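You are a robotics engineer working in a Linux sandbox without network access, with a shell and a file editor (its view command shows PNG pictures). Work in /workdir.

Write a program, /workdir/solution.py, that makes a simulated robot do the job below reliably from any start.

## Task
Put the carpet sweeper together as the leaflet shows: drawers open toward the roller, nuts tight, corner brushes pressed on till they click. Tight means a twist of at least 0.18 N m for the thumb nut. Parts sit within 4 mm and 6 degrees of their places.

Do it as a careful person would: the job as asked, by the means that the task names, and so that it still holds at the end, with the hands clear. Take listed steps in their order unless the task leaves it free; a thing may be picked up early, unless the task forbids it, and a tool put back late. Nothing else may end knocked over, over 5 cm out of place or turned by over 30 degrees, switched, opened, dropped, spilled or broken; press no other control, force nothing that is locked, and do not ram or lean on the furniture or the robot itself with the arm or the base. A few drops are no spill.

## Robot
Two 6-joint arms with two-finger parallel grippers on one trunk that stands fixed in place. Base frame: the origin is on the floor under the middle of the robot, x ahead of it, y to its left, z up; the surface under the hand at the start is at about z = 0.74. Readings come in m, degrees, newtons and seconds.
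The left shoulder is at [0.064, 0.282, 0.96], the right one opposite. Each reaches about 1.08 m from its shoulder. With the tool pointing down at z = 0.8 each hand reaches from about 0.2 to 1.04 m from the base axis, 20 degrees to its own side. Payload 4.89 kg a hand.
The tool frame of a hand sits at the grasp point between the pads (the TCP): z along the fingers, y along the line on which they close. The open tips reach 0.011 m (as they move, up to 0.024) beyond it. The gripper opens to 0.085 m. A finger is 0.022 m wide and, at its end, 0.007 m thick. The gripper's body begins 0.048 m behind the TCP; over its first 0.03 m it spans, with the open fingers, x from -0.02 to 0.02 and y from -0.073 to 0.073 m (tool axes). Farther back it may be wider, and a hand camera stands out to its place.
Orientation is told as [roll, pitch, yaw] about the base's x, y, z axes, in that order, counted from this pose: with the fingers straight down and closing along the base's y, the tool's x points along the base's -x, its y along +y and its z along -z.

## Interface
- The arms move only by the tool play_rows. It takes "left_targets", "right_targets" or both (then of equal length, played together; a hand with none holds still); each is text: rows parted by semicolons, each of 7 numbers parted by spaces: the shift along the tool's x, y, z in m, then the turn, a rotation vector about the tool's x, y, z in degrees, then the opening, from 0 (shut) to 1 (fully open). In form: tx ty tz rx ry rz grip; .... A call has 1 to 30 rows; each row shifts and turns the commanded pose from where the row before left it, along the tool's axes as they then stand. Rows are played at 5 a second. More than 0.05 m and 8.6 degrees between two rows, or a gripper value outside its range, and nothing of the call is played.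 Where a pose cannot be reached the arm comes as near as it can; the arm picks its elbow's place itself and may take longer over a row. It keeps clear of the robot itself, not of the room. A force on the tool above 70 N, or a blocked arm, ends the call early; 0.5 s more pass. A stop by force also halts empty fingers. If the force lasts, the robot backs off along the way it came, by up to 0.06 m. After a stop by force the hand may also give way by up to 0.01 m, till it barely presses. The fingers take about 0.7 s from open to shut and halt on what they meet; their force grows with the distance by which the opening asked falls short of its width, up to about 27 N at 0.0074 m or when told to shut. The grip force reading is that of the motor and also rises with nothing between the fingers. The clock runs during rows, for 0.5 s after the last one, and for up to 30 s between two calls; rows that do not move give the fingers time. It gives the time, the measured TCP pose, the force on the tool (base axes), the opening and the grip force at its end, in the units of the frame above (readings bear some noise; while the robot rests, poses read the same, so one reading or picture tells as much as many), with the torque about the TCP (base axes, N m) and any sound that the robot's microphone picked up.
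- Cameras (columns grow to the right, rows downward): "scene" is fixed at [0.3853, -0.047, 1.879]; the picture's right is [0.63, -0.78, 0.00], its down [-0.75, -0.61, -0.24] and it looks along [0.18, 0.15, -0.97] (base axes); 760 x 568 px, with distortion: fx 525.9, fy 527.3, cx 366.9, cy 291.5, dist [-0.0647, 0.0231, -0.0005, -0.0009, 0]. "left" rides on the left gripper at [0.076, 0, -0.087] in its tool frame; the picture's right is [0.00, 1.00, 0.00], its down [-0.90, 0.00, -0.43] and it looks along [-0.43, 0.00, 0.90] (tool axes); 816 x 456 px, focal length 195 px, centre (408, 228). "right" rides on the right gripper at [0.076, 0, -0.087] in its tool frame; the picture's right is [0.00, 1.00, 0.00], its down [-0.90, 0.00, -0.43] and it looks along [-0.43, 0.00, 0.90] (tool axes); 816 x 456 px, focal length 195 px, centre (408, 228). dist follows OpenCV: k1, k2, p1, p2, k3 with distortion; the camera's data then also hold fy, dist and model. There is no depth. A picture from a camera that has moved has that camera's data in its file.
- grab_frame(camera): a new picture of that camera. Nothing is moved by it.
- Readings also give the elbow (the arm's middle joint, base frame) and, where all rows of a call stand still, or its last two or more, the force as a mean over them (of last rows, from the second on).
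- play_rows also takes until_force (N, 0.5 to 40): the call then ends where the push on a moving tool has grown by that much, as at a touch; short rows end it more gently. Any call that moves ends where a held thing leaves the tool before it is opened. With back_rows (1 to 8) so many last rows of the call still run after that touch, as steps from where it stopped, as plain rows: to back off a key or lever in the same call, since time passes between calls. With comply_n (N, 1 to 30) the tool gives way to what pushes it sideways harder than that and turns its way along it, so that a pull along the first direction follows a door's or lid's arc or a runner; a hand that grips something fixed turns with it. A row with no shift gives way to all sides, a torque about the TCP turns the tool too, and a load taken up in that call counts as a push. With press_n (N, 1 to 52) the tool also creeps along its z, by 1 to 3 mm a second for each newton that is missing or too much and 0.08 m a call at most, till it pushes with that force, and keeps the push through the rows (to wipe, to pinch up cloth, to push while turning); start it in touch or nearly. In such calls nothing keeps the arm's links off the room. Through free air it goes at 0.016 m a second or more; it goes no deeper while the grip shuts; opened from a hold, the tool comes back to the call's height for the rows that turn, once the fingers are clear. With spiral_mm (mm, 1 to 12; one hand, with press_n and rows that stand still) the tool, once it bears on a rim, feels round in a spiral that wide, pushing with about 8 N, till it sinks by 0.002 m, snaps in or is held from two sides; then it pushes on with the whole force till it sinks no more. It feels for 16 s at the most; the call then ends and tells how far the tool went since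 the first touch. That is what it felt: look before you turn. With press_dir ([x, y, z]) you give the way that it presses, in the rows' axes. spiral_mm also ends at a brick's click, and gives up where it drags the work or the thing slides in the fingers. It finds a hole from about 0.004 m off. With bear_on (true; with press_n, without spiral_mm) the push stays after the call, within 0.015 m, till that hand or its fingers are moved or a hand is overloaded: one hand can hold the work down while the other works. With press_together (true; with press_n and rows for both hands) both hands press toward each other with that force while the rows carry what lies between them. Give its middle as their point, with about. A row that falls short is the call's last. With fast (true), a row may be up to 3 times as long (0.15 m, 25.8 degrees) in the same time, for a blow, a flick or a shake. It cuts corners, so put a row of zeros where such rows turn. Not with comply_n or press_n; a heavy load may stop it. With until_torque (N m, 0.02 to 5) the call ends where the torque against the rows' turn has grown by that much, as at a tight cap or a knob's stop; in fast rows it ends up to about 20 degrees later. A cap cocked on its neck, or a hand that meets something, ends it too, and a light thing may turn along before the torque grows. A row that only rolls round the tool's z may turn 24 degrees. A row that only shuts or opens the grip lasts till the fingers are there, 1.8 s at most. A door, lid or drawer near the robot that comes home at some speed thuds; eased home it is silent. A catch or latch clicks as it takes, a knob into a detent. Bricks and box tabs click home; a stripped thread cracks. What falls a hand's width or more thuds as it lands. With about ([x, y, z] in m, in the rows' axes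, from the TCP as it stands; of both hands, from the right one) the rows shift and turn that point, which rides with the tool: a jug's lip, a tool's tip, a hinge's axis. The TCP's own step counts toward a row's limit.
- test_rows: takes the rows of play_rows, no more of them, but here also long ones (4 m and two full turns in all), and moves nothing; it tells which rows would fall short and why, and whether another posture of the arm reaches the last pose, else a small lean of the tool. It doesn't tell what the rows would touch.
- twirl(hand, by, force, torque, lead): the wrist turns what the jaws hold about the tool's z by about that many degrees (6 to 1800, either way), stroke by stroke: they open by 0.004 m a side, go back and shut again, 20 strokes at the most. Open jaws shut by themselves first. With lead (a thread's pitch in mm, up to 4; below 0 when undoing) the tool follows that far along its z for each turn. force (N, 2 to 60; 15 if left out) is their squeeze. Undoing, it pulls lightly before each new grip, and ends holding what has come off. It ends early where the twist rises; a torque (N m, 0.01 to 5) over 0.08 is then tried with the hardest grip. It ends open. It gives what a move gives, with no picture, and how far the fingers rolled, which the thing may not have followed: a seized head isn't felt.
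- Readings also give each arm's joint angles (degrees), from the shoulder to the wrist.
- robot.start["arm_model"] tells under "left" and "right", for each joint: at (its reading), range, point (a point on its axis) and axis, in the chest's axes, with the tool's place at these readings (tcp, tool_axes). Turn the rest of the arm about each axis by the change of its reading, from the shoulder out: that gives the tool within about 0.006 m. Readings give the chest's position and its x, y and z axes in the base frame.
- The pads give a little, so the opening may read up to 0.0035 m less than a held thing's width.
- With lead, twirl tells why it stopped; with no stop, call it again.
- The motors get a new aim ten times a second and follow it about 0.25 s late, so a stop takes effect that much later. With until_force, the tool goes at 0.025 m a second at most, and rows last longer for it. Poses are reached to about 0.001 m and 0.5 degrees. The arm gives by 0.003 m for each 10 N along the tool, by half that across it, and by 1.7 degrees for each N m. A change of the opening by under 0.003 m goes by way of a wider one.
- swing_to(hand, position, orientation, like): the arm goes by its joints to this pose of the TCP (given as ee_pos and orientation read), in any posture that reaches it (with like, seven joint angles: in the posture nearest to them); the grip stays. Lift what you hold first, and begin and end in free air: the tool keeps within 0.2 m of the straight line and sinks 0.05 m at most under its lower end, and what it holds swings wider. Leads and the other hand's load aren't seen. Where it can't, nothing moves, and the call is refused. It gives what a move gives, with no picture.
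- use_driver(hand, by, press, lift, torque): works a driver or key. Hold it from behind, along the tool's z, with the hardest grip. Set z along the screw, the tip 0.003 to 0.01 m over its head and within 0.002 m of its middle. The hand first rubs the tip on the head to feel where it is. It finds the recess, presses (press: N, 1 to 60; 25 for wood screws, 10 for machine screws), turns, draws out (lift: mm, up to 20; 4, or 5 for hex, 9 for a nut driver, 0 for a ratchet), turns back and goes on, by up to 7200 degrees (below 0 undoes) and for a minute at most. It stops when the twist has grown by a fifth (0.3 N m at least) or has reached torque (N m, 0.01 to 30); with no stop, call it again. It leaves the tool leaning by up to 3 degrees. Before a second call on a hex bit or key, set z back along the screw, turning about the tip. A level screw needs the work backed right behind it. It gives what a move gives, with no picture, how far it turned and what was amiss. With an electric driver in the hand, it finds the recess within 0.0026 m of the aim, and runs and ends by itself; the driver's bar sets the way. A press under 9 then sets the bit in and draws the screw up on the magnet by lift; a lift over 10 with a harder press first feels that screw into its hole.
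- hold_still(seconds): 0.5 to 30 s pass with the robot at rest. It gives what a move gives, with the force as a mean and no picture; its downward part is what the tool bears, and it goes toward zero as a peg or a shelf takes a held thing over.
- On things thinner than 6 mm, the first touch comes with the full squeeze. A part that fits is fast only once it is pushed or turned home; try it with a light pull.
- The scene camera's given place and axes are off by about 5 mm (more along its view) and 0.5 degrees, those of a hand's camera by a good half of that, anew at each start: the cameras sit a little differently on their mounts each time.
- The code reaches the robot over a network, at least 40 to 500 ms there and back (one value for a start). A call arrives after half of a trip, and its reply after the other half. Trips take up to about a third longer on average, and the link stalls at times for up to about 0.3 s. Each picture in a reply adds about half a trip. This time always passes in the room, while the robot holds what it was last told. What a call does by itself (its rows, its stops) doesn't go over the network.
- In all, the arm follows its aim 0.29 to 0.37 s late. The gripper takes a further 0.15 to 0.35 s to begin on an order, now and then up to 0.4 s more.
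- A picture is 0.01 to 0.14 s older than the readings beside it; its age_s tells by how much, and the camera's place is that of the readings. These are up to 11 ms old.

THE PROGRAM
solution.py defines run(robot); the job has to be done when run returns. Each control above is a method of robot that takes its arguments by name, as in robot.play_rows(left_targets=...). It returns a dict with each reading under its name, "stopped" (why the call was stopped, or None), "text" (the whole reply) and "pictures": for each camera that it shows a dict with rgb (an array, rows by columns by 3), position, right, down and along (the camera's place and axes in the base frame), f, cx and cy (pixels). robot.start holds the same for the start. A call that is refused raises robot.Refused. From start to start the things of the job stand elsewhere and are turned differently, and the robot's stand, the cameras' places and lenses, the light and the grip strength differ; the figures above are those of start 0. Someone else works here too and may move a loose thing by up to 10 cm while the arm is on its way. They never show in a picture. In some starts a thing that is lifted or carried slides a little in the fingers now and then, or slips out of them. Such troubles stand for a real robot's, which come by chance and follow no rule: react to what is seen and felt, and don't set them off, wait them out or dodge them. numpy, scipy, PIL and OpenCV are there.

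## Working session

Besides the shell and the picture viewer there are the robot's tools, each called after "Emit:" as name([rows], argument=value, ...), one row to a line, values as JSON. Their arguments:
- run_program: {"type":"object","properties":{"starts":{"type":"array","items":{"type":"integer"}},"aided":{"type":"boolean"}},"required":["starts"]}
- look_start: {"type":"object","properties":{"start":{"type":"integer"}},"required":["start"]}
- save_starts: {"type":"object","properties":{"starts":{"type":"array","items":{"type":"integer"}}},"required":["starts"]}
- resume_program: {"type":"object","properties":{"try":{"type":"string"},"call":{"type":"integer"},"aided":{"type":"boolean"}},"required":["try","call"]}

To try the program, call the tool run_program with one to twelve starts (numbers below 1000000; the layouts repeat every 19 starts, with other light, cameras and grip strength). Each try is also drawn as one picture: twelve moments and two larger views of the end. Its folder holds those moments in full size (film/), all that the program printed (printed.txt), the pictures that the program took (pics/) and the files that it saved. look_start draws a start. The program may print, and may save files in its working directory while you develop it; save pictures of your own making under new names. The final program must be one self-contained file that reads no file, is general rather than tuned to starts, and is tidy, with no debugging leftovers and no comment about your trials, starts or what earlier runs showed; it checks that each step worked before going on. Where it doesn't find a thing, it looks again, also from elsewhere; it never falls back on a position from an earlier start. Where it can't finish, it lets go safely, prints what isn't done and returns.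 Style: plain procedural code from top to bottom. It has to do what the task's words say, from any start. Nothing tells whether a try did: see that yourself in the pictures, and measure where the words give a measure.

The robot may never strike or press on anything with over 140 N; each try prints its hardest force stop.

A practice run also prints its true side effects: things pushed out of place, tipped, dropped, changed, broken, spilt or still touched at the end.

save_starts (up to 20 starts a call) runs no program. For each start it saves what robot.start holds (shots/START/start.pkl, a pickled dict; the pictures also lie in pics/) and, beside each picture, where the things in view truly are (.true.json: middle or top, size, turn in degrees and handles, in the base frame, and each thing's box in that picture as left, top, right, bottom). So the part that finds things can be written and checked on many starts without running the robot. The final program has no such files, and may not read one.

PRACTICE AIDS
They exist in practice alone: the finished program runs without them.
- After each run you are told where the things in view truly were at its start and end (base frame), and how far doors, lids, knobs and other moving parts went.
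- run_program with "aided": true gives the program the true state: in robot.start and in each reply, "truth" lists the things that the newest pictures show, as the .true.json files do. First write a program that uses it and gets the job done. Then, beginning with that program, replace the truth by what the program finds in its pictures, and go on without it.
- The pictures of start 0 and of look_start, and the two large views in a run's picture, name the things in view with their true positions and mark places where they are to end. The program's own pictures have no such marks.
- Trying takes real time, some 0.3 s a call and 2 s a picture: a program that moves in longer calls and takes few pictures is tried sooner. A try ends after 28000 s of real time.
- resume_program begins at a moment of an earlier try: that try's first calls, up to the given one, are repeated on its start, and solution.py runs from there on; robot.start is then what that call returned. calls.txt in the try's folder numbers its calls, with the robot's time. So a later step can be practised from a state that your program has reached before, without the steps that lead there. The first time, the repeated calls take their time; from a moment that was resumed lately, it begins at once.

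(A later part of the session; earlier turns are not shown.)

```bash
cd /workdir; cat src/10_base.py src/20_vision.py
```

```text
"""Puts the carpet sweeper together: drawers, roller, wheels, plates, thumb nuts, corner brushes.

Lengths are in mm and angles in degrees; heights count from the table. A pose is a 4 x 4 matrix.
A hand's frame has z up along the fingers, y along the line on which they close, and the camera
on its -x side. Every part's frame is laid so that the fingers close along its y.
"""
import cv2
import numpy as np
from scipy.spatial.transform import Rotation

TABLE = np.array([0, 0, 740.0])
FULL_OPENING = 85.0
REACH = 806
WRIST_RANGE = 160
CARRYING_HEIGHT = 74
CLEAR_HEIGHT = 125
LOOKOUT_HEIGHT = 285

job = {}


class Trouble(Exception):
    """Something that keeps a step from going on."""


class DeadEnd(Trouble):
    """A trouble that another try won't mend."""


# ---------------------------------------------------------------- poses

def pose(x=0.0, y=0.0, z=0.0, yaw=0.0, pitch=0.0, roll=0.0):
    result = np.eye(4)
    result[:3, :3] = Rotation.from_euler("xyz", [roll, pitch, yaw], degrees=True).as_matrix()
    result[:3, 3] = x, y, z
    return result


def numbers(frame):
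    """x, y, z, yaw, pitch and roll of a pose."""
    roll, pitch, yaw = Rotation.from_matrix(frame[:3, :3]).as_euler("xyz", degrees=True)
    return np.array([*frame[:3, 3], yaw, pitch, roll])


def nudge(change):
    """The pose made of a shift and a rotation vector."""
    result = np.eye(4)
    result[:3, :3] = Rotation.from_rotvec(change[3:6], degrees=True).as_matrix()
    result[:3, 3] = change[:3]
    return result


def change_between(first, second):
    """The shift and rotation vector from one pose to another, along the first one's axes."""
    step = within(first, second)
    return np.r_[step[:3, 3], Rotation.from_matrix(step[:3, :3]).as_rotvec(degrees=True)]


def within(outer, frame):
    """A pose told in another pose's frame."""
    return np.linalg.inv(outer) @ frame


def place(frame, points):
    return np.asarray(points, float) @ frame[:3, :3].T + frame[:3, 3]


def raised(frame, rise):
    return pose(z=rise) @ frame


def at_height(frame, z):
    return raised(frame, z - frame[2, 3])


def apart(first, second):
    """The level distance between two poses."""
    return float(np.linalg.norm(first[:2, 3] - second[:2, 3]))


def lean_of(frame):
    return float(np.degrees(np.arccos(np.clip(frame[2, 2], -1, 1))))


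def wrapped(angle):
    return (angle + 180) % 360 - 180


CAMERA_MOUNT = pose(-76.3, 0, 86.7, 90, 0, 180 - 25.445)


# ---------------------------------------------------------------- the things

def box(xs, ys, zs):
    return np.array([(x, y, z) for x in xs for y in ys for z in zs], float)


def disc(radius, heights, x=0.0, y=0.0):
    turn = np.radians(np.arange(0, 360, 10))
    return np.array([(x + radius * np.cos(a), y + radius * np.sin(a), z) for z in heights for a in turn])


def both(value):
    return -value, value


def leaning(grasp, pivot, leans):
    """A grasp leant about a line that lies the given length below the tool point, with the fingertips kept as high."""
    return [raised(grasp @ pose(z=-pivot, pitch=lean) @ pose(z=pivot), 11 * abs(np.sin(np.radians(lean)))) for lean in leans]


RIM = 38.8
RED, YELLOW, BLUE = [(1.6, -3.2, 1.6, 0)], [(0, 2, -2, 0)], [(-1.6, 0, 1.6, 0)]
WHITE, SHADED_WHITE = [(0.8, 0.8, 0.8, -2.4)], [(0.4, 1, 1, -1.5)]
DARK_GREY, GREY_ON_RED = [(-3.8, 0, 2.6, 1.2), (6, 0, -7.2, 1.6)], [(-1.4, 2.2, 2.2, -0.1), (0, 0, -4, 3)]
HALF_TURNS = [pose(), pose(yaw=180)]
ANY_TURNS = [pose(yaw=yaw) for yaw in range(0, 360, 15)]
LEANS = 0, -12, 12, -22, 22
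TYRE = np.vstack([disc(26.6, both(6)), disc(24.8, both(7.9))])[:, [0, 2, 1]]
DRAWER_TOP = box(both(82.75), both(26.85), [34.9])
BRISTLES = disc(22, (15.5, 20))


def look(colour, solids, holes=(), lowest=-99, edge=0, repeat=180, rests=(0,)):
    """How a thing looks.

    colour   weights on red, green and blue under all of which it stands out from the table
    solids   convex bodies that make up its outline, trusted only above the height "lowest"; holes likewise
    edge     height of its clearest edges; repeat: the turn after which it looks the same
    rests    heights at which its frame may lie
    """
    return dict(colour=np.float32(colour), solids=solids, holes=list(holes),
                lowest=lowest, edge=edge, repeat=repeat, rests=rests)


LOOKS = {
    "shell": look(RED, [box(both(133.65), both(93.65), (0, RIM))] + [disc(18.75, (0, RIM), x, -112) for x in both(115)],
                  lowest=RIM - 0.1, edge=RIM, repeat=360),
    "drawer": look(WHITE, [DRAWER_TOP], edge=35),
    "shaded drawer": look(SHADED_WHITE, [DRAWER_TOP], edge=35),
    "tilted drawer": look(SHADED_WHITE, [np.vstack([DRAWER_TOP, DRAWER_TOP * [1, 1, 0]])], edge=25),
    "roller": look(YELLOW, [np.vstack([box(both(71.5), both(26.6), both(2)), box(both(71.5), both(15.5), [22.5])]),
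                            disc(3, both(97))[:, [2, 0, 1]]], lowest=-9, edge=3, rests=(24,)),
    "wheel": look(DARK_GREY, [TYRE], edge=4, rests=(33.6, 26.6)),
    "seated wheel": look(GREY_ON_RED, [TYRE], lowest=5, edge=8),
    "lying wheel": look(DARK_GREY, [TYRE], [disc(19, [8])[:, [0, 2, 1]]]),
    "plate": look(BLUE, [box(both(93.75), both(28.85), (0, 7))],
                  [box((31.4 * side, 88.5 * side), both(11.65), [7]) for side in both(1)] + [disc(3.8, [7])],
                  lowest=6.9, edge=7, rests=(10, 0)),
    "nut": look(YELLOW, [disc(12.2, [13])], [disc(3.2, [13])], edge=11, repeat=0),
    "tilted nut": look(YELLOW, [disc(12.4, (0, 12.6))], edge=6, repeat=0),
    "brush": look(YELLOW, [BRISTLES], [disc(9.8, (15.5, 18.2))], edge=19, repeat=0),
    "tilted brush": look(YELLOW, [BRISTLES], edge=18, repeat=0),
    "upturned brush": look(YELLOW, [BRISTLES], [disc(9.8, (0, 16))], edge=18, repeat=0),
}

# The looks of a part that has fallen, each with its pose over what it rests on.
LIES = {
    "drawer": [("drawer", pose()), ("tilted drawer", pose()), ("tilted drawer", pose(z=12, roll=28))],
    "roller": [("roller", pose(z=24))],
    "wheel": [("wheel", pose(z=26.6)), ("lying wheel", pose(z=17, roll=68))],
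    "plate": [("plate", pose())],
    "nut": [("nut", pose()), ("tilted nut", pose(-6.3, 0, 12.6, pitch=90))],
    "brush": [("brush", pose()), ("tilted brush", pose(-14, 0, 7.8, pitch=51)), ("upturned brush", pose(z=22, pitch=180))],
}
IN_HAND = {"drawer": "shaded drawer"}
IN_SHELL = {"drawer": "shaded drawer", "wheel": "seated wheel"}

# How each part is handled, in the order of the leaflet:
#   slots    its places in the shell's frame (x along the roller, y toward the handle)
#   entry    how far above its slot it is still clear of the shell
#   chamfer  the heights above its slot between which it rests on a slope; below them it is in
#   bulk     the room that it takes
#   grasps   hand poses in its frame, the first being liked best
#   spare    how much deeper it is taken, for a firmer hold, where it lies above the table
#   turns    the turns that make no difference to it; last_turns, if only these do for setting it down
#   width    the opening at which it is held, between those for taking it and for letting it go
#   squeeze  the opening asked for, if the grip has to be soft
PARTS = {
    "drawer": dict(slots=[pose(0, 61.7, 3.5), pose(0, -61.7, 3.5, 180)], entry=40, chamfer=(2, 2),
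                   bulk=box(both(83), both(27), (0, 35)), turns=[pose()], take=30, width=8.1, leave=22,
                   grasps=[grasp @ half for grasp in leaning(pose(z=59.4), 24, LEANS) for half in HALF_TURNS]),
    "roller": dict(slots=[pose(0, 0, 33.5)], entry=15, chamfer=(2, 6),
                   bulk=box(both(97), both(27), both(24)), turns=HALF_TURNS, take=46, width=31.6, leave=42,
                   grasps=[pose(x, 0, 29.5) for x in (0, 25, -25)]),
    "wheel": dict(slots=[pose(x, y, 33.6, 90) for x in both(107) for y in both(60)], entry=15, chamfer=(2, 6),
                  bulk=box(both(27), both(9), both(27)), take=32, width=16, leave=26, grasps=[pose(z=35.5)],
                  turns=[half @ pose(pitch=lean) for half in HALF_TURNS for lean in LEANS]),
    "plate": dict(slots=[pose(x, 0, RIM, 90) for x in both(107)], entry=27, chamfer=(2, 2),
                  bulk=box(both(94), both(29), (0, 7)), turns=HALF_TURNS, take=74, width=58, leave=66,
                  grasps=[pose(x, 0, 20.3) for x in (44, -44)], spare=9),
    "nut": dict(slots=[pose(x, 0, RIM + 7) for x in both(107)], entry=18, chamfer=(7.5, 11.5),
                bulk=disc(13, (0, 13)), turns=ANY_TURNS, take=44, width=24.6, leave=37, grasps=[pose(z=25.5)]),
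    "brush": dict(slots=[pose(x, -112, RIM, 90) for x in both(115)], entry=16, chamfer=(3, 8.8),
                  bulk=disc(23, (0, 22)), turns=ANY_TURNS, last_turns=HALF_TURNS,
                  take=64, width=45, squeeze=41.5, leave=54, grasps=leaning(pose(z=31), 12, LEANS[:3])),
}

# How parts that have fallen are handled: they are set on the table so that they come to lie as they should.
# A wheel doesn't stay upright there, so it is stood in a slot of the shell when it can be.
TIPPED = [pose(), pose(roll=15), pose(roll=-15)]
SPINS = [pose(pitch=angle) for angle in range(0, 360, 15)]
ACROSS_WHEEL = dict(PARTS["wheel"], take=74, leave=66, turns=SPINS)
HANDLING = {
    **PARTS,
    "fallen drawer": dict(PARTS["drawer"], last_turns=HALF_TURNS, grasps=[
        pose(z=37) @ tip @ pose(z=-37) @ grasp for tip in TIPPED for grasp in PARTS["drawer"]["grasps"]]),
    "fallen roller": dict(PARTS["roller"], grasps=leaning(pose(z=29.5), 14, LEANS)),
    "lying wheel": dict(ACROSS_WHEEL, last_turns=HALF_TURNS, grasps=[
        pose(roll=-lean) @ pose(z=13, yaw=yaw) for lean in (30, 45) for yaw in both(90)]),
    "fallen wheel": dict(ACROSS_WHEEL, last_turns=[half @ pose(z=-7, roll=60) for half in HALF_TURNS], grasps=[
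        pose(roll=-lean) @ pose(z=13, yaw=yaw) for lean in (60, 90, 30) for yaw in both(90)]),
    "fallen plate": dict(PARTS["plate"], spare=0, grasps=[
        pose(x) @ tip @ grasp for x in (44, -44, 0) for tip in TIPPED for grasp in leaning(pose(z=20), 18, LEANS[:3])]),
    "fallen nut": dict(PARTS["nut"], grasps=[pose(z=6.3, pitch=lean) @ pose(z=19) for lean in (0, 30, -30, 60, -60)],
                       turns=[turn @ side for turn in ANY_TURNS for side in (pose(), pose(z=12.6, pitch=180))],
                       last_turns=[half @ pose(z=6, pitch=lean) for half in HALF_TURNS for lean in (0, 30, -30)]),
    "fallen brush": dict(PARTS["brush"], leave=60, squeeze=0, grasps=leaning(pose(z=31), 12, (0, 25, -25)) + [
        pose(z=6, pitch=lean) @ pose(z=23) for lean in both(135)], last_turns=[
        half @ turn for half in HALF_TURNS for turn in (pose(), pose(z=21, pitch=85), pose(z=21, pitch=-85))]),
}


def gripper_solids(opening):
    """The gripper as convex solids in the hand's frame, a little larger than it is."""
    gap, tip = opening / 2 - 0.8, -tip_reach(opening) - 1
    solids = [np.vstack([box(both(17), both(24), [51]), box(both(36), both(40), [75])])]
    links = [((12, gap, gap + 10, tip), (12, gap, gap + 18, tip + 40)),
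             ((13, gap + 8, gap + 32, tip + 42), (15, 30, 73, 82)),
             ((21, gap - 1, gap + 16, tip + 38), (21, 4, 24, 75))]
    for side in both(1):
        for link in links:
            solids.append(np.vstack([box(both(x), (side * inner, side * outer), [z]) for x, inner, outer, z in link]))
    return solids


# ---------------------------------------------------------------- pictures

def hand_of(picture):
    """The hand's pose when the picture was taken, freed of the offset between camera data and readings."""
    return pose(*(-picture["arm"]["bias"] - TABLE)) @ picture["hand"]


def camera_of(picture):
    return hand_of(picture) @ picture["arm"]["mount"]


def project(picture, points):
    """Pixels of points, and the points in the camera's axes."""
    seen = place(np.linalg.inv(camera_of(picture)), points)
    return picture["f"] * seen[..., :2] / np.maximum(seen[..., 2:], 1) + picture["centre"], seen


def sample(image, pixels):
    pixels = np.clip(pixels, -9999, 9999).astype(np.float32)
    return cv2.remap(image, pixels[..., 0], pixels[..., 1], cv2.INTER_LINEAR)


def masked(picture, solids):
    """The picture with what the solids hide marked as not free."""
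    free = picture["free"].copy()
    for solid in solids:
        pixels, seen = project(picture, solid)
        if seen[:, 2].min() > 5:
            cv2.fillConvexPoly(free, cv2.convexHull(np.round(pixels).astype(np.int32)), 0)
    return {**picture, "free": free}


def grab(arm):
    """A new picture of the hand's camera, scaled so that the table reads 1 in every colour."""
    shot = job["robot"].grab_frame(camera=arm["name"])["pictures"][arm["name"]]
    camera = pose(*1000 * np.array(shot["position"]))
    camera[:3, :3] = Rotation.from_matrix(np.c_[shot["right"], shot["down"], shot["along"]]).as_matrix()
    image = shot["rgb"].astype(np.float32)
    picture = {"arm": arm, "hand": camera @ np.linalg.inv(CAMERA_MOUNT), "f": shot["f"],
               "centre": np.array([shot["cx"], shot["cy"]]) - 0.5,
               "free": np.pad(np.ones(np.subtract(image.shape[:2], 2), np.float32), 1)}
    arm["pictures"] += 1
    arm["bias"] += np.clip((hand_of(picture) - read_pose(arm))[:3, 3], -2, 2) / min(arm["pictures"], 12)
    picture = masked(picture, [place(hand_of(picture), solid) for solid in gripper_solids(read_opening(arm))])
    colours = image[::3, ::3][picture["free"][::3, ::3] > 0]
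    greyish = (colours.min(1) > 0.55 * colours.max(1)) & (colours.max(1) > 0.6 * np.median(colours.max(1)))
    picture["image"] = image / (np.median(colours[greyish] if greyish.any() else colours, axis=0) + 1e-3)
    job["pictures"] = job["pictures"][-2:] + [picture]
    return picture


def standing_out(image, kind):
    """How much more each pixel has of the thing's colour than the table has."""
    colour = LOOKS[kind]["colour"]
    return (image @ colour[:, :3].T + colour[:, 3]).min(-1)


# ---------------------------------------------------------------- fitting outlines

def outline(picture, solids, covers, frame, lowest):
    """Points on the uncovered outline of joined convex solids as the camera sees it, and outward pixel normals."""
    eye = camera_of(picture)[:3, 3]

    def flat(own):
        points = place(frame, own)
        return 100 * (points[:, :2] - eye[:2]) / np.maximum(eye[2] - points[:, 2:], 1)

    hulls = [solid[cv2.convexHull(np.float32(flat(solid)), returnPoints=False)[:, 0]] for solid in solids + covers]
    points, tangents = [np.zeros((0, 3))], [np.zeros((0, 3))]
    for hull in hulls[:len(solids)]:
        sides = np.roll(hull, -1, 0) - hull
        counts = np.maximum(1, np.round(np.linalg.norm(sides, axis=1) / 3)).astype(int)
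        which = np.repeat(np.arange(len(hull)), counts)
        share = np.concatenate([(np.arange(count) + 0.5) / count for count in counts])
        own = hull[which] + share[:, None] * sides[which]
        keep = own[:, 2] >= lowest
        for other in hulls:
            if other is not hull:
                corners = flat(other)
                ways = np.roll(corners, -1, 0) - corners
                inward = ways[:, ::-1] * [-1, 1] / (np.linalg.norm(ways, axis=1, keepdims=True) + 1e-9)
                keep &= ((flat(own)[:, None] - corners) * inward).sum(2).min(1) < -1
        points.append(place(frame, own[keep]))
        tangents.append(sides[which][keep] @ frame[:3, :3].T)
    points, tangents = np.vstack(points), np.vstack(tangents)
    along = project(picture, points + 0.01 * tangents)[0] - project(picture, points)[0]
    return points, along[:, ::-1] * [-1, 1] / (np.linalg.norm(along, axis=1, keepdims=True) + 1e-12)


def edges(picture, kind, frame, span):
    """Looks for the edge within span pixels of each visible point of the thing's outline.

    Gives rows of: the point (3), the pixels that it moves outward per mm of shift (3),
    the edge's offset in pixels, its strength, and how much the colour inside it stands out.
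    """
    looks = LOOKS[kind]
    covers = [place(slot, PARTS[name]["bulk"]) for name, slot in job["fitted"] if kind == "shell"]
    outer, inner = (outline(picture, looks[key], covers, frame, looks["lowest"]) for key in ("solids", "holes"))
    points, normals = np.vstack([outer[0], inner[0]]), np.vstack([outer[1], -inner[1]])
    if not len(points):
        return np.zeros((0, 9))
    pixels, seen = project(picture, points)
    steps = np.arange(-span - 1.5, span + 1.51, 0.5)
    line = pixels[:, None] + steps[:, None] * normals[:, None]
    beside = normals[:, None, ::-1] * [-1, 1]
    profile = standing_out(sum(sample(picture["image"], line + shift * beside) for shift in (-0.8, 0, 0.8)) / 3, kind)
    free = sample(picture["free"], line) > 0.99
    fall = (profile[:, :-4] - profile[:, 4:]) * free[:, 2:-2]
    before, here, after = fall[:, :-2], fall[:, 1:-1], fall[:, 2:]
    peaks = np.where((here >= before) & (here > after) & (profile[:, :-6] > 0.12), here, 0)
    best = np.arange(len(points)), (peaks * np.exp(-0.5 * (steps[3:-3] / span) ** 2)).argmax(1)
    bend = np.minimum(before[best] - 2 * here[best] + after[best], -1e-6)
    offset = steps[3:-3][best[1]] + np.clip(0.25 * (before[best] - after[best]) / bend, -0.5, 0.5)
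    pull = np.c_[normals, -(normals * seen[:, :2]).sum(1) / seen[:, 2]] * picture["f"] / seen[:, 2:]
    rows = np.c_[points, pull @ camera_of(picture)[:3, :3].T, offset, peaks[best], profile[best]]
    return rows[free[:, abs(steps) <= 2].all(1) & (seen[:, 2] > 20)]


def leverage(found, frame):
    """How the outline points move outward as the frame shifts along, and turns about, its own axes."""
    axes, pull = frame[:3, :3], found[:, 3:6]
    return np.c_[pull @ axes, np.radians(np.cross(found[:, :3] - frame[:3, 3], pull) @ axes)]


def agreement(pictures, kind, frame):
    """The share of the visible outline at which the pictures show an edge of the thing's colour."""
    found = np.vstack([edges(picture, kind, frame, 2) for picture in pictures])
    good = (abs(found[:, 6]) < 1.3) & (found[:, 7] > 0.1) & (found[:, 8] > 0.15)
    return float(good.sum() / max(len(found), 20))


def fit(pictures, kind, frame, leeway, spans=(5, 5, 3, 3, 2, 1.5, 1.5), mount_leeway=None):
    """Moves a thing's frame, within its leeway, till its outline lies on the pictures' edges.

    With mount_leeway the place of the camera on its hand is corrected too.
    """
    arm, first_frame = pictures[0]["arm"], frame
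    first_mount = arm["mount"]
    leeway = np.maximum(np.r_[leeway, np.zeros(6) if mount_leeway is None else mount_leeway], 1e-4)
    change = np.zeros(12)
    for span in spans:
        stiffness, force = np.diag(leeway ** -2.0), -change / leeway ** 2
        for picture in pictures:
            found = edges(picture, kind, frame, span)
            slopes = np.c_[leverage(found, frame), -leverage(found, camera_of(picture))]
            weighted = slopes.T * np.clip(found[:, 7] / 0.12 - 0.5, 0, 1) / (1 + (3 * found[:, 6] / span) ** 2)
            stiffness, force = stiffness + weighted @ slopes, force + weighted @ found[:, 6]
        change += np.linalg.solve(stiffness, force)
        frame = first_frame @ nudge(change[:6])
        if mount_leeway is not None:
            arm["mount"] = first_mount @ nudge(change[6:])
    return frame


def fit_level(pictures, kind, frame):
    """Fits a thing that lies level at a known height."""
    return fit(pictures, kind, frame, [6, 6, 0, 0, 0, 4 if LOOKS[kind]["repeat"] else 0])


# ---------------------------------------------------------------- searching the table

CELL = 3.0


def table_grid(centre, radius, z):
    """Points CELL apart, at one height, on the part of the working area that lies near the centre."""
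    xs = np.arange(max(200, centre[0] - radius), min(1150, centre[0] + radius), CELL)
    ys = np.arange(max(-720, centre[1] - radius), min(720, centre[1] + radius), CELL)
    return np.dstack([*np.meshgrid(xs, ys), np.full((len(ys), len(xs)), z)])


def seen_from_above(picture, grid):
    """The picture laid out on a grid, and how well it shows each cell, from 0 to 1."""
    pixels, seen = project(picture, grid)
    steepness = (camera_of(picture)[2, 3] - grid[..., 2]) / np.linalg.norm(seen, axis=2)
    free = cv2.erode(np.float32((sample(picture["free"], pixels) > 0.99) & (seen[..., 2] > 20)), np.ones((5, 5)))
    return sample(picture["image"], pixels), np.float32(free * np.clip(2.5 * (steepness - 0.55), 0, 1) ** 2)


def slopes_of(values):
    smooth = cv2.GaussianBlur(np.float32(values), (0, 0), 0.9)
    return np.stack([cv2.Sobel(smooth, -1, 1, 0, scale=0.125), cv2.Sobel(smooth, -1, 0, 1, scale=0.125)])


def footprint(kind, frame, size):
    """The thing seen from above on a square of 2 size + 1 cells."""
    fine = np.zeros((4 * (2 * size + 1),) * 2, np.uint8)
    for key, shade in ("solids", 255), ("holes", 0):
        for solid in LOOKS[kind][key]:
            corners = 4 * (place(frame, solid)[:, :2] / CELL + size) + 1.5
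            cv2.fillConvexPoly(fine, cv2.convexHull(np.round(corners).astype(np.int32)), shade)
    return cv2.resize(fine, None, fx=0.25, fy=0.25, interpolation=cv2.INTER_AREA) / np.float32(255)


def likely_places(pictures, kind, centre, radius, count, lie=None):
    """The poses near the centre at which the view best matches the footprint of the thing, at rest or lying as given."""
    looks = LOOKS[kind]
    lie = pose(z=looks["rests"][0]) if lie is None else lie
    size = int(np.linalg.norm(place(lie, np.vstack(looks["solids"]))[:, :2], axis=1).max() / CELL) + 4
    grid = table_grid(centre, radius + size * CELL, place(lie, [0, 0, looks["edge"]])[2])
    field, total = np.zeros((3, *grid.shape[:2]), np.float32), np.zeros(grid.shape[:2], np.float32)
    for picture in pictures:
        image, weight = seen_from_above(picture, grid)
        shade = np.maximum(standing_out(image, kind), -0.1)
        slopes = slopes_of(shade)
        field += weight * np.stack([*slopes / np.sqrt((slopes ** 2).sum(0) + 0.06 ** 2), np.clip(shade / 0.4, 0, 1)])
        total += weight
    field /= np.maximum(total, 0.3)
    yaws = np.arange(0, 360, 8) if 0 < lean_of(lie) < 180 else np.arange(0, max(looks["repeat"], 1), 4)
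    scores = []
    for yaw in yaws:
        shape = footprint(kind, pose(yaw=yaw) @ lie, size)
        rims = slopes_of(shape)
        patterns = *rims / np.linalg.norm(rims, axis=0).sum(), shape / shape.sum()
        across, along, filled = (cv2.filter2D(layer, -1, pattern, borderType=cv2.BORDER_CONSTANT)
                                 for layer, pattern in zip(field, patterns))
        scores.append((across + along) * np.sqrt(np.maximum(filled, 0)))
    best, turn = np.max(scores, 0), np.argmax(scores, 0)
    best[np.linalg.norm(grid[..., :2] - centre[:2], axis=2) > radius] = 0
    places = []
    while len(places) < count and best.max() > 0.15:
        cell = np.unravel_index(best.argmax(), best.shape)
        places.append(pose(*grid[cell][:2], 0, yaws[turn[cell]]) @ lie)
        best[np.linalg.norm(grid - grid[cell], axis=2) < 22] = 0
    return places


def distinct(findings):
    """The findings (agreement, kind, pose) that don't lie on a better one, the best first."""
    kept = []
    for share, kind, frame in sorted(findings, key=lambda finding: -finding[0]):
        if all(apart(frame, other) > 1.6 * np.vstack(LOOKS[kind]["solids"])[:, 1].max() + 10 for _, _, other in kept):
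            kept.append((share, kind, frame))
    return kept


def find(pictures, kind, centre, radius, count):
    """The things of a kind that the pictures show near the centre, the best seen first."""
    found = []
    for rough in likely_places(pictures, kind, centre, radius, count):
        views = [picture for picture in pictures if len(edges(picture, kind, rough, 2)) >= 20]
        views = sorted(views, key=lambda picture: apart(camera_of(picture), rough))[:2]
        if len(views) < min(2, len(pictures)):
            continue
        rests = LOOKS[kind]["rests"]
        height = fit(views, kind, rough, [6, 6, 10, 0, 0, 4])[2, 3] if len(rests) > 1 else 0
        frame = fit_level(views, kind, at_height(rough, min(rests, key=lambda rest: abs(rest - height - 1.3))))
        trace("height", kind, height, agreement(views, kind, frame)) if len(rests) > 1 and len(pictures) < 3 and agreement(views, kind, frame) > 0.5 else 0  #D
        shares = [agreement([view], kind, frame) for view in views]
        if max(shares) > 0.66 and min(shares) > 0.4:
            found.append((np.mean(shares), kind, frame))
    return [frame for _, _, frame in distinct(found)]


def is_possible(name, frame):
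    """Whether a thing can lie like this: above the table, and not inside a part that is fitted."""
    points = np.vstack(LOOKS[name]["solids"])
    if min(place(frame, points)[:, 2].min(), frame[2, 3]) < -4:
        return False
    for kind, slot in job["fitted"]:
        middle, bulk = place(within(job["shell"] @ slot, frame), points.mean(0)), PARTS[kind]["bulk"]
        if np.ptp(points) < 2 * np.ptp(bulk) and np.all((middle > bulk.min(0) - 3) & (middle < bulk.max(0) + 3)):
            return False
    return True


def fit_freely(pictures, name, rough):
    """The finding of a thing that may lie in any way, about at a rough pose."""
    leeway = [10, 10, 10, 15, 0 if "wheel" in name else 15, 15]
    frame = fit(pictures, name, rough, leeway, (9, 7, 5, 4, 3, 3, 2, 2, 1.5, 1.5))
    return agreement(pictures, name, frame) * is_possible(name, frame), name, frame


def lookalikes(name, frame):
    """Poses that are easily taken for this one: tilted the other way, or slid along the thing's length."""
    points = np.vstack(LOOKS[name]["solids"])
    middle, length = place(frame, points.mean(0)), np.ptp(points[:, 0])
    slid = [frame @ pose(share * length) for share in (-0.2, -0.1, 0.1, 0.2)]
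    return slid + [pose(*middle, 180) @ pose(*-middle) @ frame]


def find_fallen(pictures, kind, centre, radius):
    """Findings of a part near the centre that may lie tilted, toppled, or on top of other things."""
    found = [fit_freely(pictures, name, rough) for name, lie in LIES[kind] for rise in (0, 20, 40, 60)
             for rough in likely_places(pictures, name, centre, radius, 4, raised(lie, rise))]
    for _, name, frame in distinct(found)[:4]:
        found += [fit_freely(pictures, name, rough) for rough in lookalikes(name, frame)]
    return found


def clutter(pictures, grid):
    """1 at the cells of a grid that aren't seen to be bare table."""
    marks, total = np.zeros(grid.shape[:2]), np.zeros(grid.shape[:2])
    for picture in pictures:
        image, weight = seen_from_above(picture, grid)
        grey = image.mean(2)
        odd = (np.ptp(image, axis=2) > 0.2 * grey) | (grey < 0.45) | (np.linalg.norm(slopes_of(grey), axis=0) > 0.045)
        marks, total = marks + weight * odd, total + weight
    return np.uint8((marks > 0.4 * total) | (total < 0.1))
```

```bash
cd /workdir; cat src/30_motion.py src/40_look.py
```

```text
# ---------------------------------------------------------------- moving the hands

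def read_pose(arm):
    reply, name = job["reply"], arm["name"]
    roll, pitch, yaw = reply[name + "_orientation"]
    return pose(*(1000 * np.array(reply[name + "_ee_pos"]) - TABLE), yaw, pitch, roll)


def read_opening(arm):
    return 1000 * job["reply"][arm["name"] + "_opening"]


def new_arm(name, side):
    arm = {"name": name, "side": side, "mount": CAMERA_MOUNT, "bias": np.zeros(3), "pictures": 0, "hold": None}
    arm["aim"] = read_pose(arm)
    arm["opening"] = min(FULL_OPENING, read_opening(arm))
    return arm


def tip_reach(opening):
    """How far the fingertips stand beyond the tool point."""
    return float(np.interp(opening, [0, 12, 25, 42, 59, 72, 85], [24, 24.2, 23.8, 22.3, 19.1, 15.6, 10.8]))


def from_shoulder(arm, point):
    """A point told from the shoulder, and the heading at which the arm's plane has to stand for it."""
    offset = point - [60, 420 * arm["side"], 960] + TABLE
    aside = np.arcsin(min(134 / np.hypot(*offset[:2]), 1))
    return offset, np.degrees(np.arctan2(offset[1], offset[0]) + arm["side"] * aside)


def stretch(arm, frame):
    """How far upper arm and forearm have to reach for this pose of the hand."""
    wrist, heading = from_shoulder(arm, place(frame, [0, 0, 242]))
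    outward = pose(yaw=heading)[:3, 0]
    lean = np.arctan2(frame[:3, 2] @ outward, frame[2, 2])
    return np.hypot(wrist @ outward - 100 * np.cos(lean), wrist[2] + 100 * np.sin(lean))


def wrist_turn(arm, frame):
    """How far the wrist stands from the middle of its range at this pose of the hand."""
    return wrapped(numbers(frame)[3] - from_shoulder(arm, place(frame, [0, 0, 242]))[1])


def rows_along(arm, goals, stride, sweep=7.5):
    """Rows that lead the hand through the goals, turning the way that the wrist's range allows."""
    rows, here = [], arm["aim"]
    for goal in goals:
        first, last = numbers(here), numbers(goal)
        swing = wrist_turn(arm, goal) - wrist_turn(arm, here)
        last[3] = first[3] + swing + wrapped(last[3] - first[3] - swing)
        span = last - first
        angle = np.hypot(abs(span[3]) + abs(span[5]), span[4])
        count = int(max(np.linalg.norm(span[:3]) / stride, angle / sweep)) + 1
        for index in range(1, count + 1):
            there = pose(*(first + span * index / count))
            rows.append(change_between(here, there) * [-0.001, 0.001, -0.001, -1, 1, -1])
            here = there
    return rows


def targets(arm, rows):
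    grip = arm["opening"] / FULL_OPENING
    text = "; ".join(" ".join(f"{value:.6f}" for value in [*row, grip]) for row in rows)
    return {arm["name"] + "_targets": text}


def play(arm, rows, **options):
    job["reply"] = reply = job["robot"].play_rows(**targets(arm, rows), **options)
    job["clicked"] |= any(sound in str(reply.get("heard")) for sound in ("snap", "click"))
    if arm["hold"] and "left the tool" in (reply["stopped"] or ""):
        arm["hold"]["dropped"] = True
    return reply


def move(arm, *goals, stride=40, **options):
    """Moves the hand through the goals. Returns why it was stopped on the way, or None."""
    rows = rows_along(arm, goals, stride) + [np.zeros(6)]
    for first in range(0, len(rows), 30):
        stopped = play(arm, rows[first:first + 30], **options)["stopped"]
        if stopped:
            arm["aim"] = read_pose(arm)
            return stopped
    miss = change_between(goals[-1], read_pose(arm))
    astray = np.linalg.norm(miss[:3]) > 4 or np.linalg.norm(miss[3:]) > 2.5
    arm["aim"] = goals[-1] @ nudge(miss * (1 if astray else 0.25))
    return None


def feel_to(arm, goal, stride=5, force=4):
    """Moves slowly to the goal, or till the hand meets something. Returns how far above the goal it ended."""
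    if move(arm, goal, stride=stride, until_force=force) and apart(arm["aim"], goal) < 2.5:
        arm["aim"] = at_height(goal, arm["aim"][2, 3])
    return read_pose(arm)[2, 3] - goal[2, 3]


def bear_down(arm, force):
    """Presses down lightly for a moment, giving way to all sides."""
    down = read_pose(arm)[2, :3] * [1, -1, 1]
    play(arm, [np.zeros(6)] * 7, press_n=force, comply_n=1, press_dir=down.round(4).tolist())
    arm["aim"] = read_pose(arm)


def travel(arm, goal, height=CLEAR_HEIGHT):
    """Goes to the goal by way of the given height.

    Sideways it goes on the robot's side of both ends. If that way is out of reach, it turns at an easy distance.
    """
    here = arm["aim"]
    start, end = at_height(here, max(height, here[2, 3])), at_height(goal, max(height, goal[2, 3]))
    up, down = [start] * bool(start[2, 3] > here[2, 3] + 1), [end] * bool(end[2, 3] > goal[2, 3] + 1)
    ahead, corner = end[0, 3] - start[0, 3], []
    if abs(ahead) > 30 and abs(end[1, 3] - start[1, 3]) > 130 and min(start[2, 3], end[2, 3]) < LOOKOUT_HEIGHT - 5:
        corner = [pose(x=-ahead) @ end if ahead > 0 else pose(x=ahead) @ start]
    detour = [pose(x=np.clip(frame[0, 3], 480, 620) - frame[0, 3]) @ frame for frame in (start, end)]
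    for way in (up + middle + down + [goal] for middle in (corner, detour)):
        if "short" not in job["robot"].test_rows(**targets(arm, rows_along(arm, way, 120, 25)))["text"]:
            break
    else:
        raise Trouble(f"the {arm['name']} hand can't reach {np.round(goal[:3, 3])}")
    stopped = move(arm, *way)
    if stopped:
        raise Trouble(f"the {arm['name']} hand was stopped: {stopped}")


def set_opening(arm, opening):
    """Opens or shuts the fingers and returns the opening that they came to."""
    arm["opening"] = opening
    play(arm, [np.zeros(6)] * 2)
    return read_opening(arm)


def park(arm):
    home = pose(430, 480 * arm["side"], LOOKOUT_HEIGHT + 15)
    if apart(arm["aim"], home) > 10:
        travel(arm, home)


def make_room_for(arm):
    for other in job["arms"]:
        if other is not arm:
            park(other)


# ---------------------------------------------------------------- looking for things

def look_at(arm, frame, distance, turn=0, tilt=0):
    """A picture of a place, from as nearly above it as the arm's reach allows."""
    point = frame[:3, 3]
    heading = from_shoulder(arm, point)[1]
    hand = pose(-0.12 * distance, 0, distance) @ pose(*-CAMERA_MOUNT[:3, 3])
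    views = [pose(*point, heading, -lean) @ pose(yaw=share * turn, pitch=share * tilt) @ hand
             for share in (1, 0.3) for lean in range(0, 45, 4)]
    make_room_for(arm)
    travel(arm, next((view for view in views if stretch(arm, view) < REACH), views[-1]))
    return grab(arm)


def nearest_arm(frame):
    return min(job["arms"], key=lambda arm: stretch(arm, pose(*frame[:3, 3])))


def survey():
    """Takes pictures of the whole working area, each time from slightly other places."""
    shift = np.array([(0, 0), (-45, 55), (30, -50), (-60, -40)][job["surveys"] % 4])
    job["surveys"] += 1
    job["overview"] = []
    for arm in job["arms"]:
        make_room_for(arm)
        arm["opening"] = FULL_OPENING
        for spot, pitch in ((480, 330), 0), ((780, 360), -10), ((760, 120), -10), ((520, 110), 0):
            x, y = spot + shift
            travel(arm, pose(x, y * arm["side"], LOOKOUT_HEIGHT, 0, pitch))
            job["overview"].append(grab(arm))


def calibrate(arm, shell):
    """Finds how the camera sits on the hand, from views of the shell. Returns the shell's pose if they all agree."""
    views = (-95, 18, 200), (-80, -12, 200), (0, 0, 165), (0, -15, 220), (80, -12, 200), (95, 18, 200)
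    pictures = [look_at(arm, raised(shell, RIM), distance, turn, tilt) for turn, tilt, distance in views]
    arm["mount"] = CAMERA_MOUNT
    shell = fit(pictures, "shell", shell, [8, 8, 0, 0, 0, 3], (10, 10, 6, 6, 4, 3, 2, 2, 1.5, 1.5),
                mount_leeway=[3, 3, 3, 0.6, 0.6, 0.6])
    note("calibrated", arm["name"], numbers(shell)[:4], change_between(CAMERA_MOUNT, arm["mount"]), np.array([agreement([p], "shell", shell) for p in pictures]))  #D
    if min(agreement([picture], "shell", shell) for picture in pictures) > 0.7:
        return shell
    arm["mount"] = CAMERA_MOUNT
    return None


def search_shell():
    """Finds the shell, and with it the places of both cameras."""
    for attempt in range(4):
        survey()
        for shell in likely_places(job["overview"], "shell", np.array([650, 0]), 450, 1 + attempt // 2):
            for arm in job["arms"][::-1]:
                shell = calibrate(arm, shell) if shell is not None else None
            if shell is not None:
                job["shell"] = shell
                return
    raise Trouble("the shell is nowhere to be seen")


def track_shell(picture):
    """Brings the shell's pose up to date from a picture that looks into it."""
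    shell = fit_level([picture], "shell", job["shell"])
    share = agreement([picture], "shell", shell)
    trace("shell", change_between(job["shell"], shell)[[0, 1, 5]], share)  #D
    for other in find([picture], "shell", shell[:3, 3], 130, 4)[:1] if share < 0.7 else []:
        if agreement([picture], "shell", other) > share + 0.12:
            shell, share = other, 1
    if share < 0.5:
        raise Trouble("the shell isn't where it was")
    job["shell"] = shell


def revisit_shell():
    """Makes sure of the shell's pose, and searches anew if it is gone from there."""
    try:
        track_shell(look_at(nearest_arm(job["shell"]), raised(job["shell"], RIM), 220))
    except Trouble:
        search_shell()


def is_loose(part):
    """Whether a part lies in the working area and outside the shell."""
    x, y = within(job["shell"], part)[:2, 3]
    return (abs(x) > 140 or not -125 < y < (170 if abs(x) < 40 else 100)) and apart(job["shell"], part) < 750


def open_slots(kind):
    return [slot for slot in PARTS[kind]["slots"] if not any(slot is taken for _, taken in job["fitted"])]


def leads_for(kind):
    """Where the overview shows loose parts of a kind."""
    found = find(job["overview"], kind, np.array([650, 0]), 680, 8 + 3 * len(PARTS[kind]["slots"]))
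    trace("leads", kind, *[numbers(part)[:4].round() for part in found])  #D
    return [part for part in found if is_loose(part)]


def add_leads(parts):
    job["leads"] = parts + [lead for lead in job["leads"] if all(apart(lead, part) > 20 for part in parts)]


def locate(kind, lead):
    """The pose of the loose part nearest to a lead as seen from close by, or None."""
    tilts = (-18, 0) if len(LOOKS[kind]["rests"]) > 1 else (0,)
    pictures = [look_at(nearest_arm(lead), lead, 240, tilt=tilt) for tilt in tilts]
    found = [part for part in find(pictures, kind, lead[:3, 3], 130, 7) if is_loose(part)]
    found.sort(key=lambda part: apart(part, lead))
    trace("close look", kind, numbers(lead)[:4], *[numbers(part)[:4] for part in found])  #D
    add_leads(found)
    return found[0] if found else None


def search_again(kind):
    """Looks over the whole table anew, for loose parts and for places at which one may lie awry."""
    job["searches"] += 1
    if job["searches"] > 4:
        raise DeadEnd(f"no further {kind} is to be seen")
    survey()
    job["leads"] = leads_for(kind)
    if not job["leads"] or job["searches"] > 1:
        found = distinct(find_fallen(job["overview"], kind, np.array([650, 0]), 680))
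        trace("suspects", *[np.r_[100 * share, numbers(part)[:3]].round() for share, _, part in found[:5]])  #D
        job["suspects"] = [part for share, _, part in found[:3] if share > 0.4] + [job["shell"]]


def strays_near(kind, near):
    """Looks around a place from three sides. Gives (agreement, pose) of parts that lie awry; others become leads."""
    views = (-80, 16), (0, -10), (80, 16)
    pictures = [look_at(nearest_arm(near), at_height(near, 30), 235, turn, tilt) for turn, tilt in views]
    found, name = find_fallen(pictures, kind, near[:3, 3], 160), IN_SHELL.get(kind, kind)
    for seat in (job["shell"] @ slot for slot in open_slots(kind)):
        seen = fit(pictures, name, seat, [2, 2, 2, 6, 0, 6])
        found.append((agreement(pictures, name, seen), name, seen))
    strays = []
    for share, name, part in distinct([finding for finding in found if finding[0] > 0.45]):
        trace("stray?", name, share, numbers(part))  #D
        rests = min(abs(part[2, 3] - rest) for rest in LOOKS[kind]["rests"]) < 3.5
        if not (rests and is_loose(part) and lean_of(part) < (25 if kind == "roller" else 7)):
            strays.append((share, part))
        elif share > 0.7:
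            add_leads([part])
    return strays


def look_for_stray(kind, near):
    """The pose of a part around a place that doesn't lie as a loose part should, or None."""
    for share, part in strays_near(kind, near)[:2]:
        if apart(part, near) > 70:
            share, part = next((stray for stray in strays_near(kind, part) if apart(stray[1], part) < 40), (0, None))
        if share > (0.64 if LOOKS[kind]["repeat"] else 0.76):
            return part
    return None


def facing_right_way(drawer):
    """The drawer's pose, turned so that its open side is at -y. The closed side shows a bright wall."""
    arm = nearest_arm(drawer)
    toward = np.sign((from_shoulder(arm, drawer[:3, 3])[0] @ drawer[:3, 1]))
    near = drawer if toward > 0 else drawer @ pose(yaw=180)
    for aside in 95, 130:
        picture = look_at(arm, near @ pose(y=-aside), 235)
        near = confirm(picture, "drawer", near)
        wall, table = (np.median(sample(picture["image"], project(picture, place(near, strip))[0][None]).mean(2))
                       for strip in (box(range(-60, 61, 4), [-26.85], zs) for zs in (range(8, 23, 2), (-8, -6, -4))))
        note("drawer side", wall / table)  #D
        if abs(wall / table - 1.2) > 0.15:
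            break
    return near if wall / table < 1.2 else near @ pose(yaw=180)


def confirm(picture, kind, part, least=0.6):
    """The part's pose, refined, if the picture shows it about where it was."""
    seen = fit_level([picture], kind, part)
    trace("confirm", kind, change_between(part, seen)[[0, 1, 5]], agreement([picture], kind, seen))  #D
    if agreement([picture], kind, seen) < least:
        raise Trouble(f"the {kind} isn't where it was")
    return seen
```

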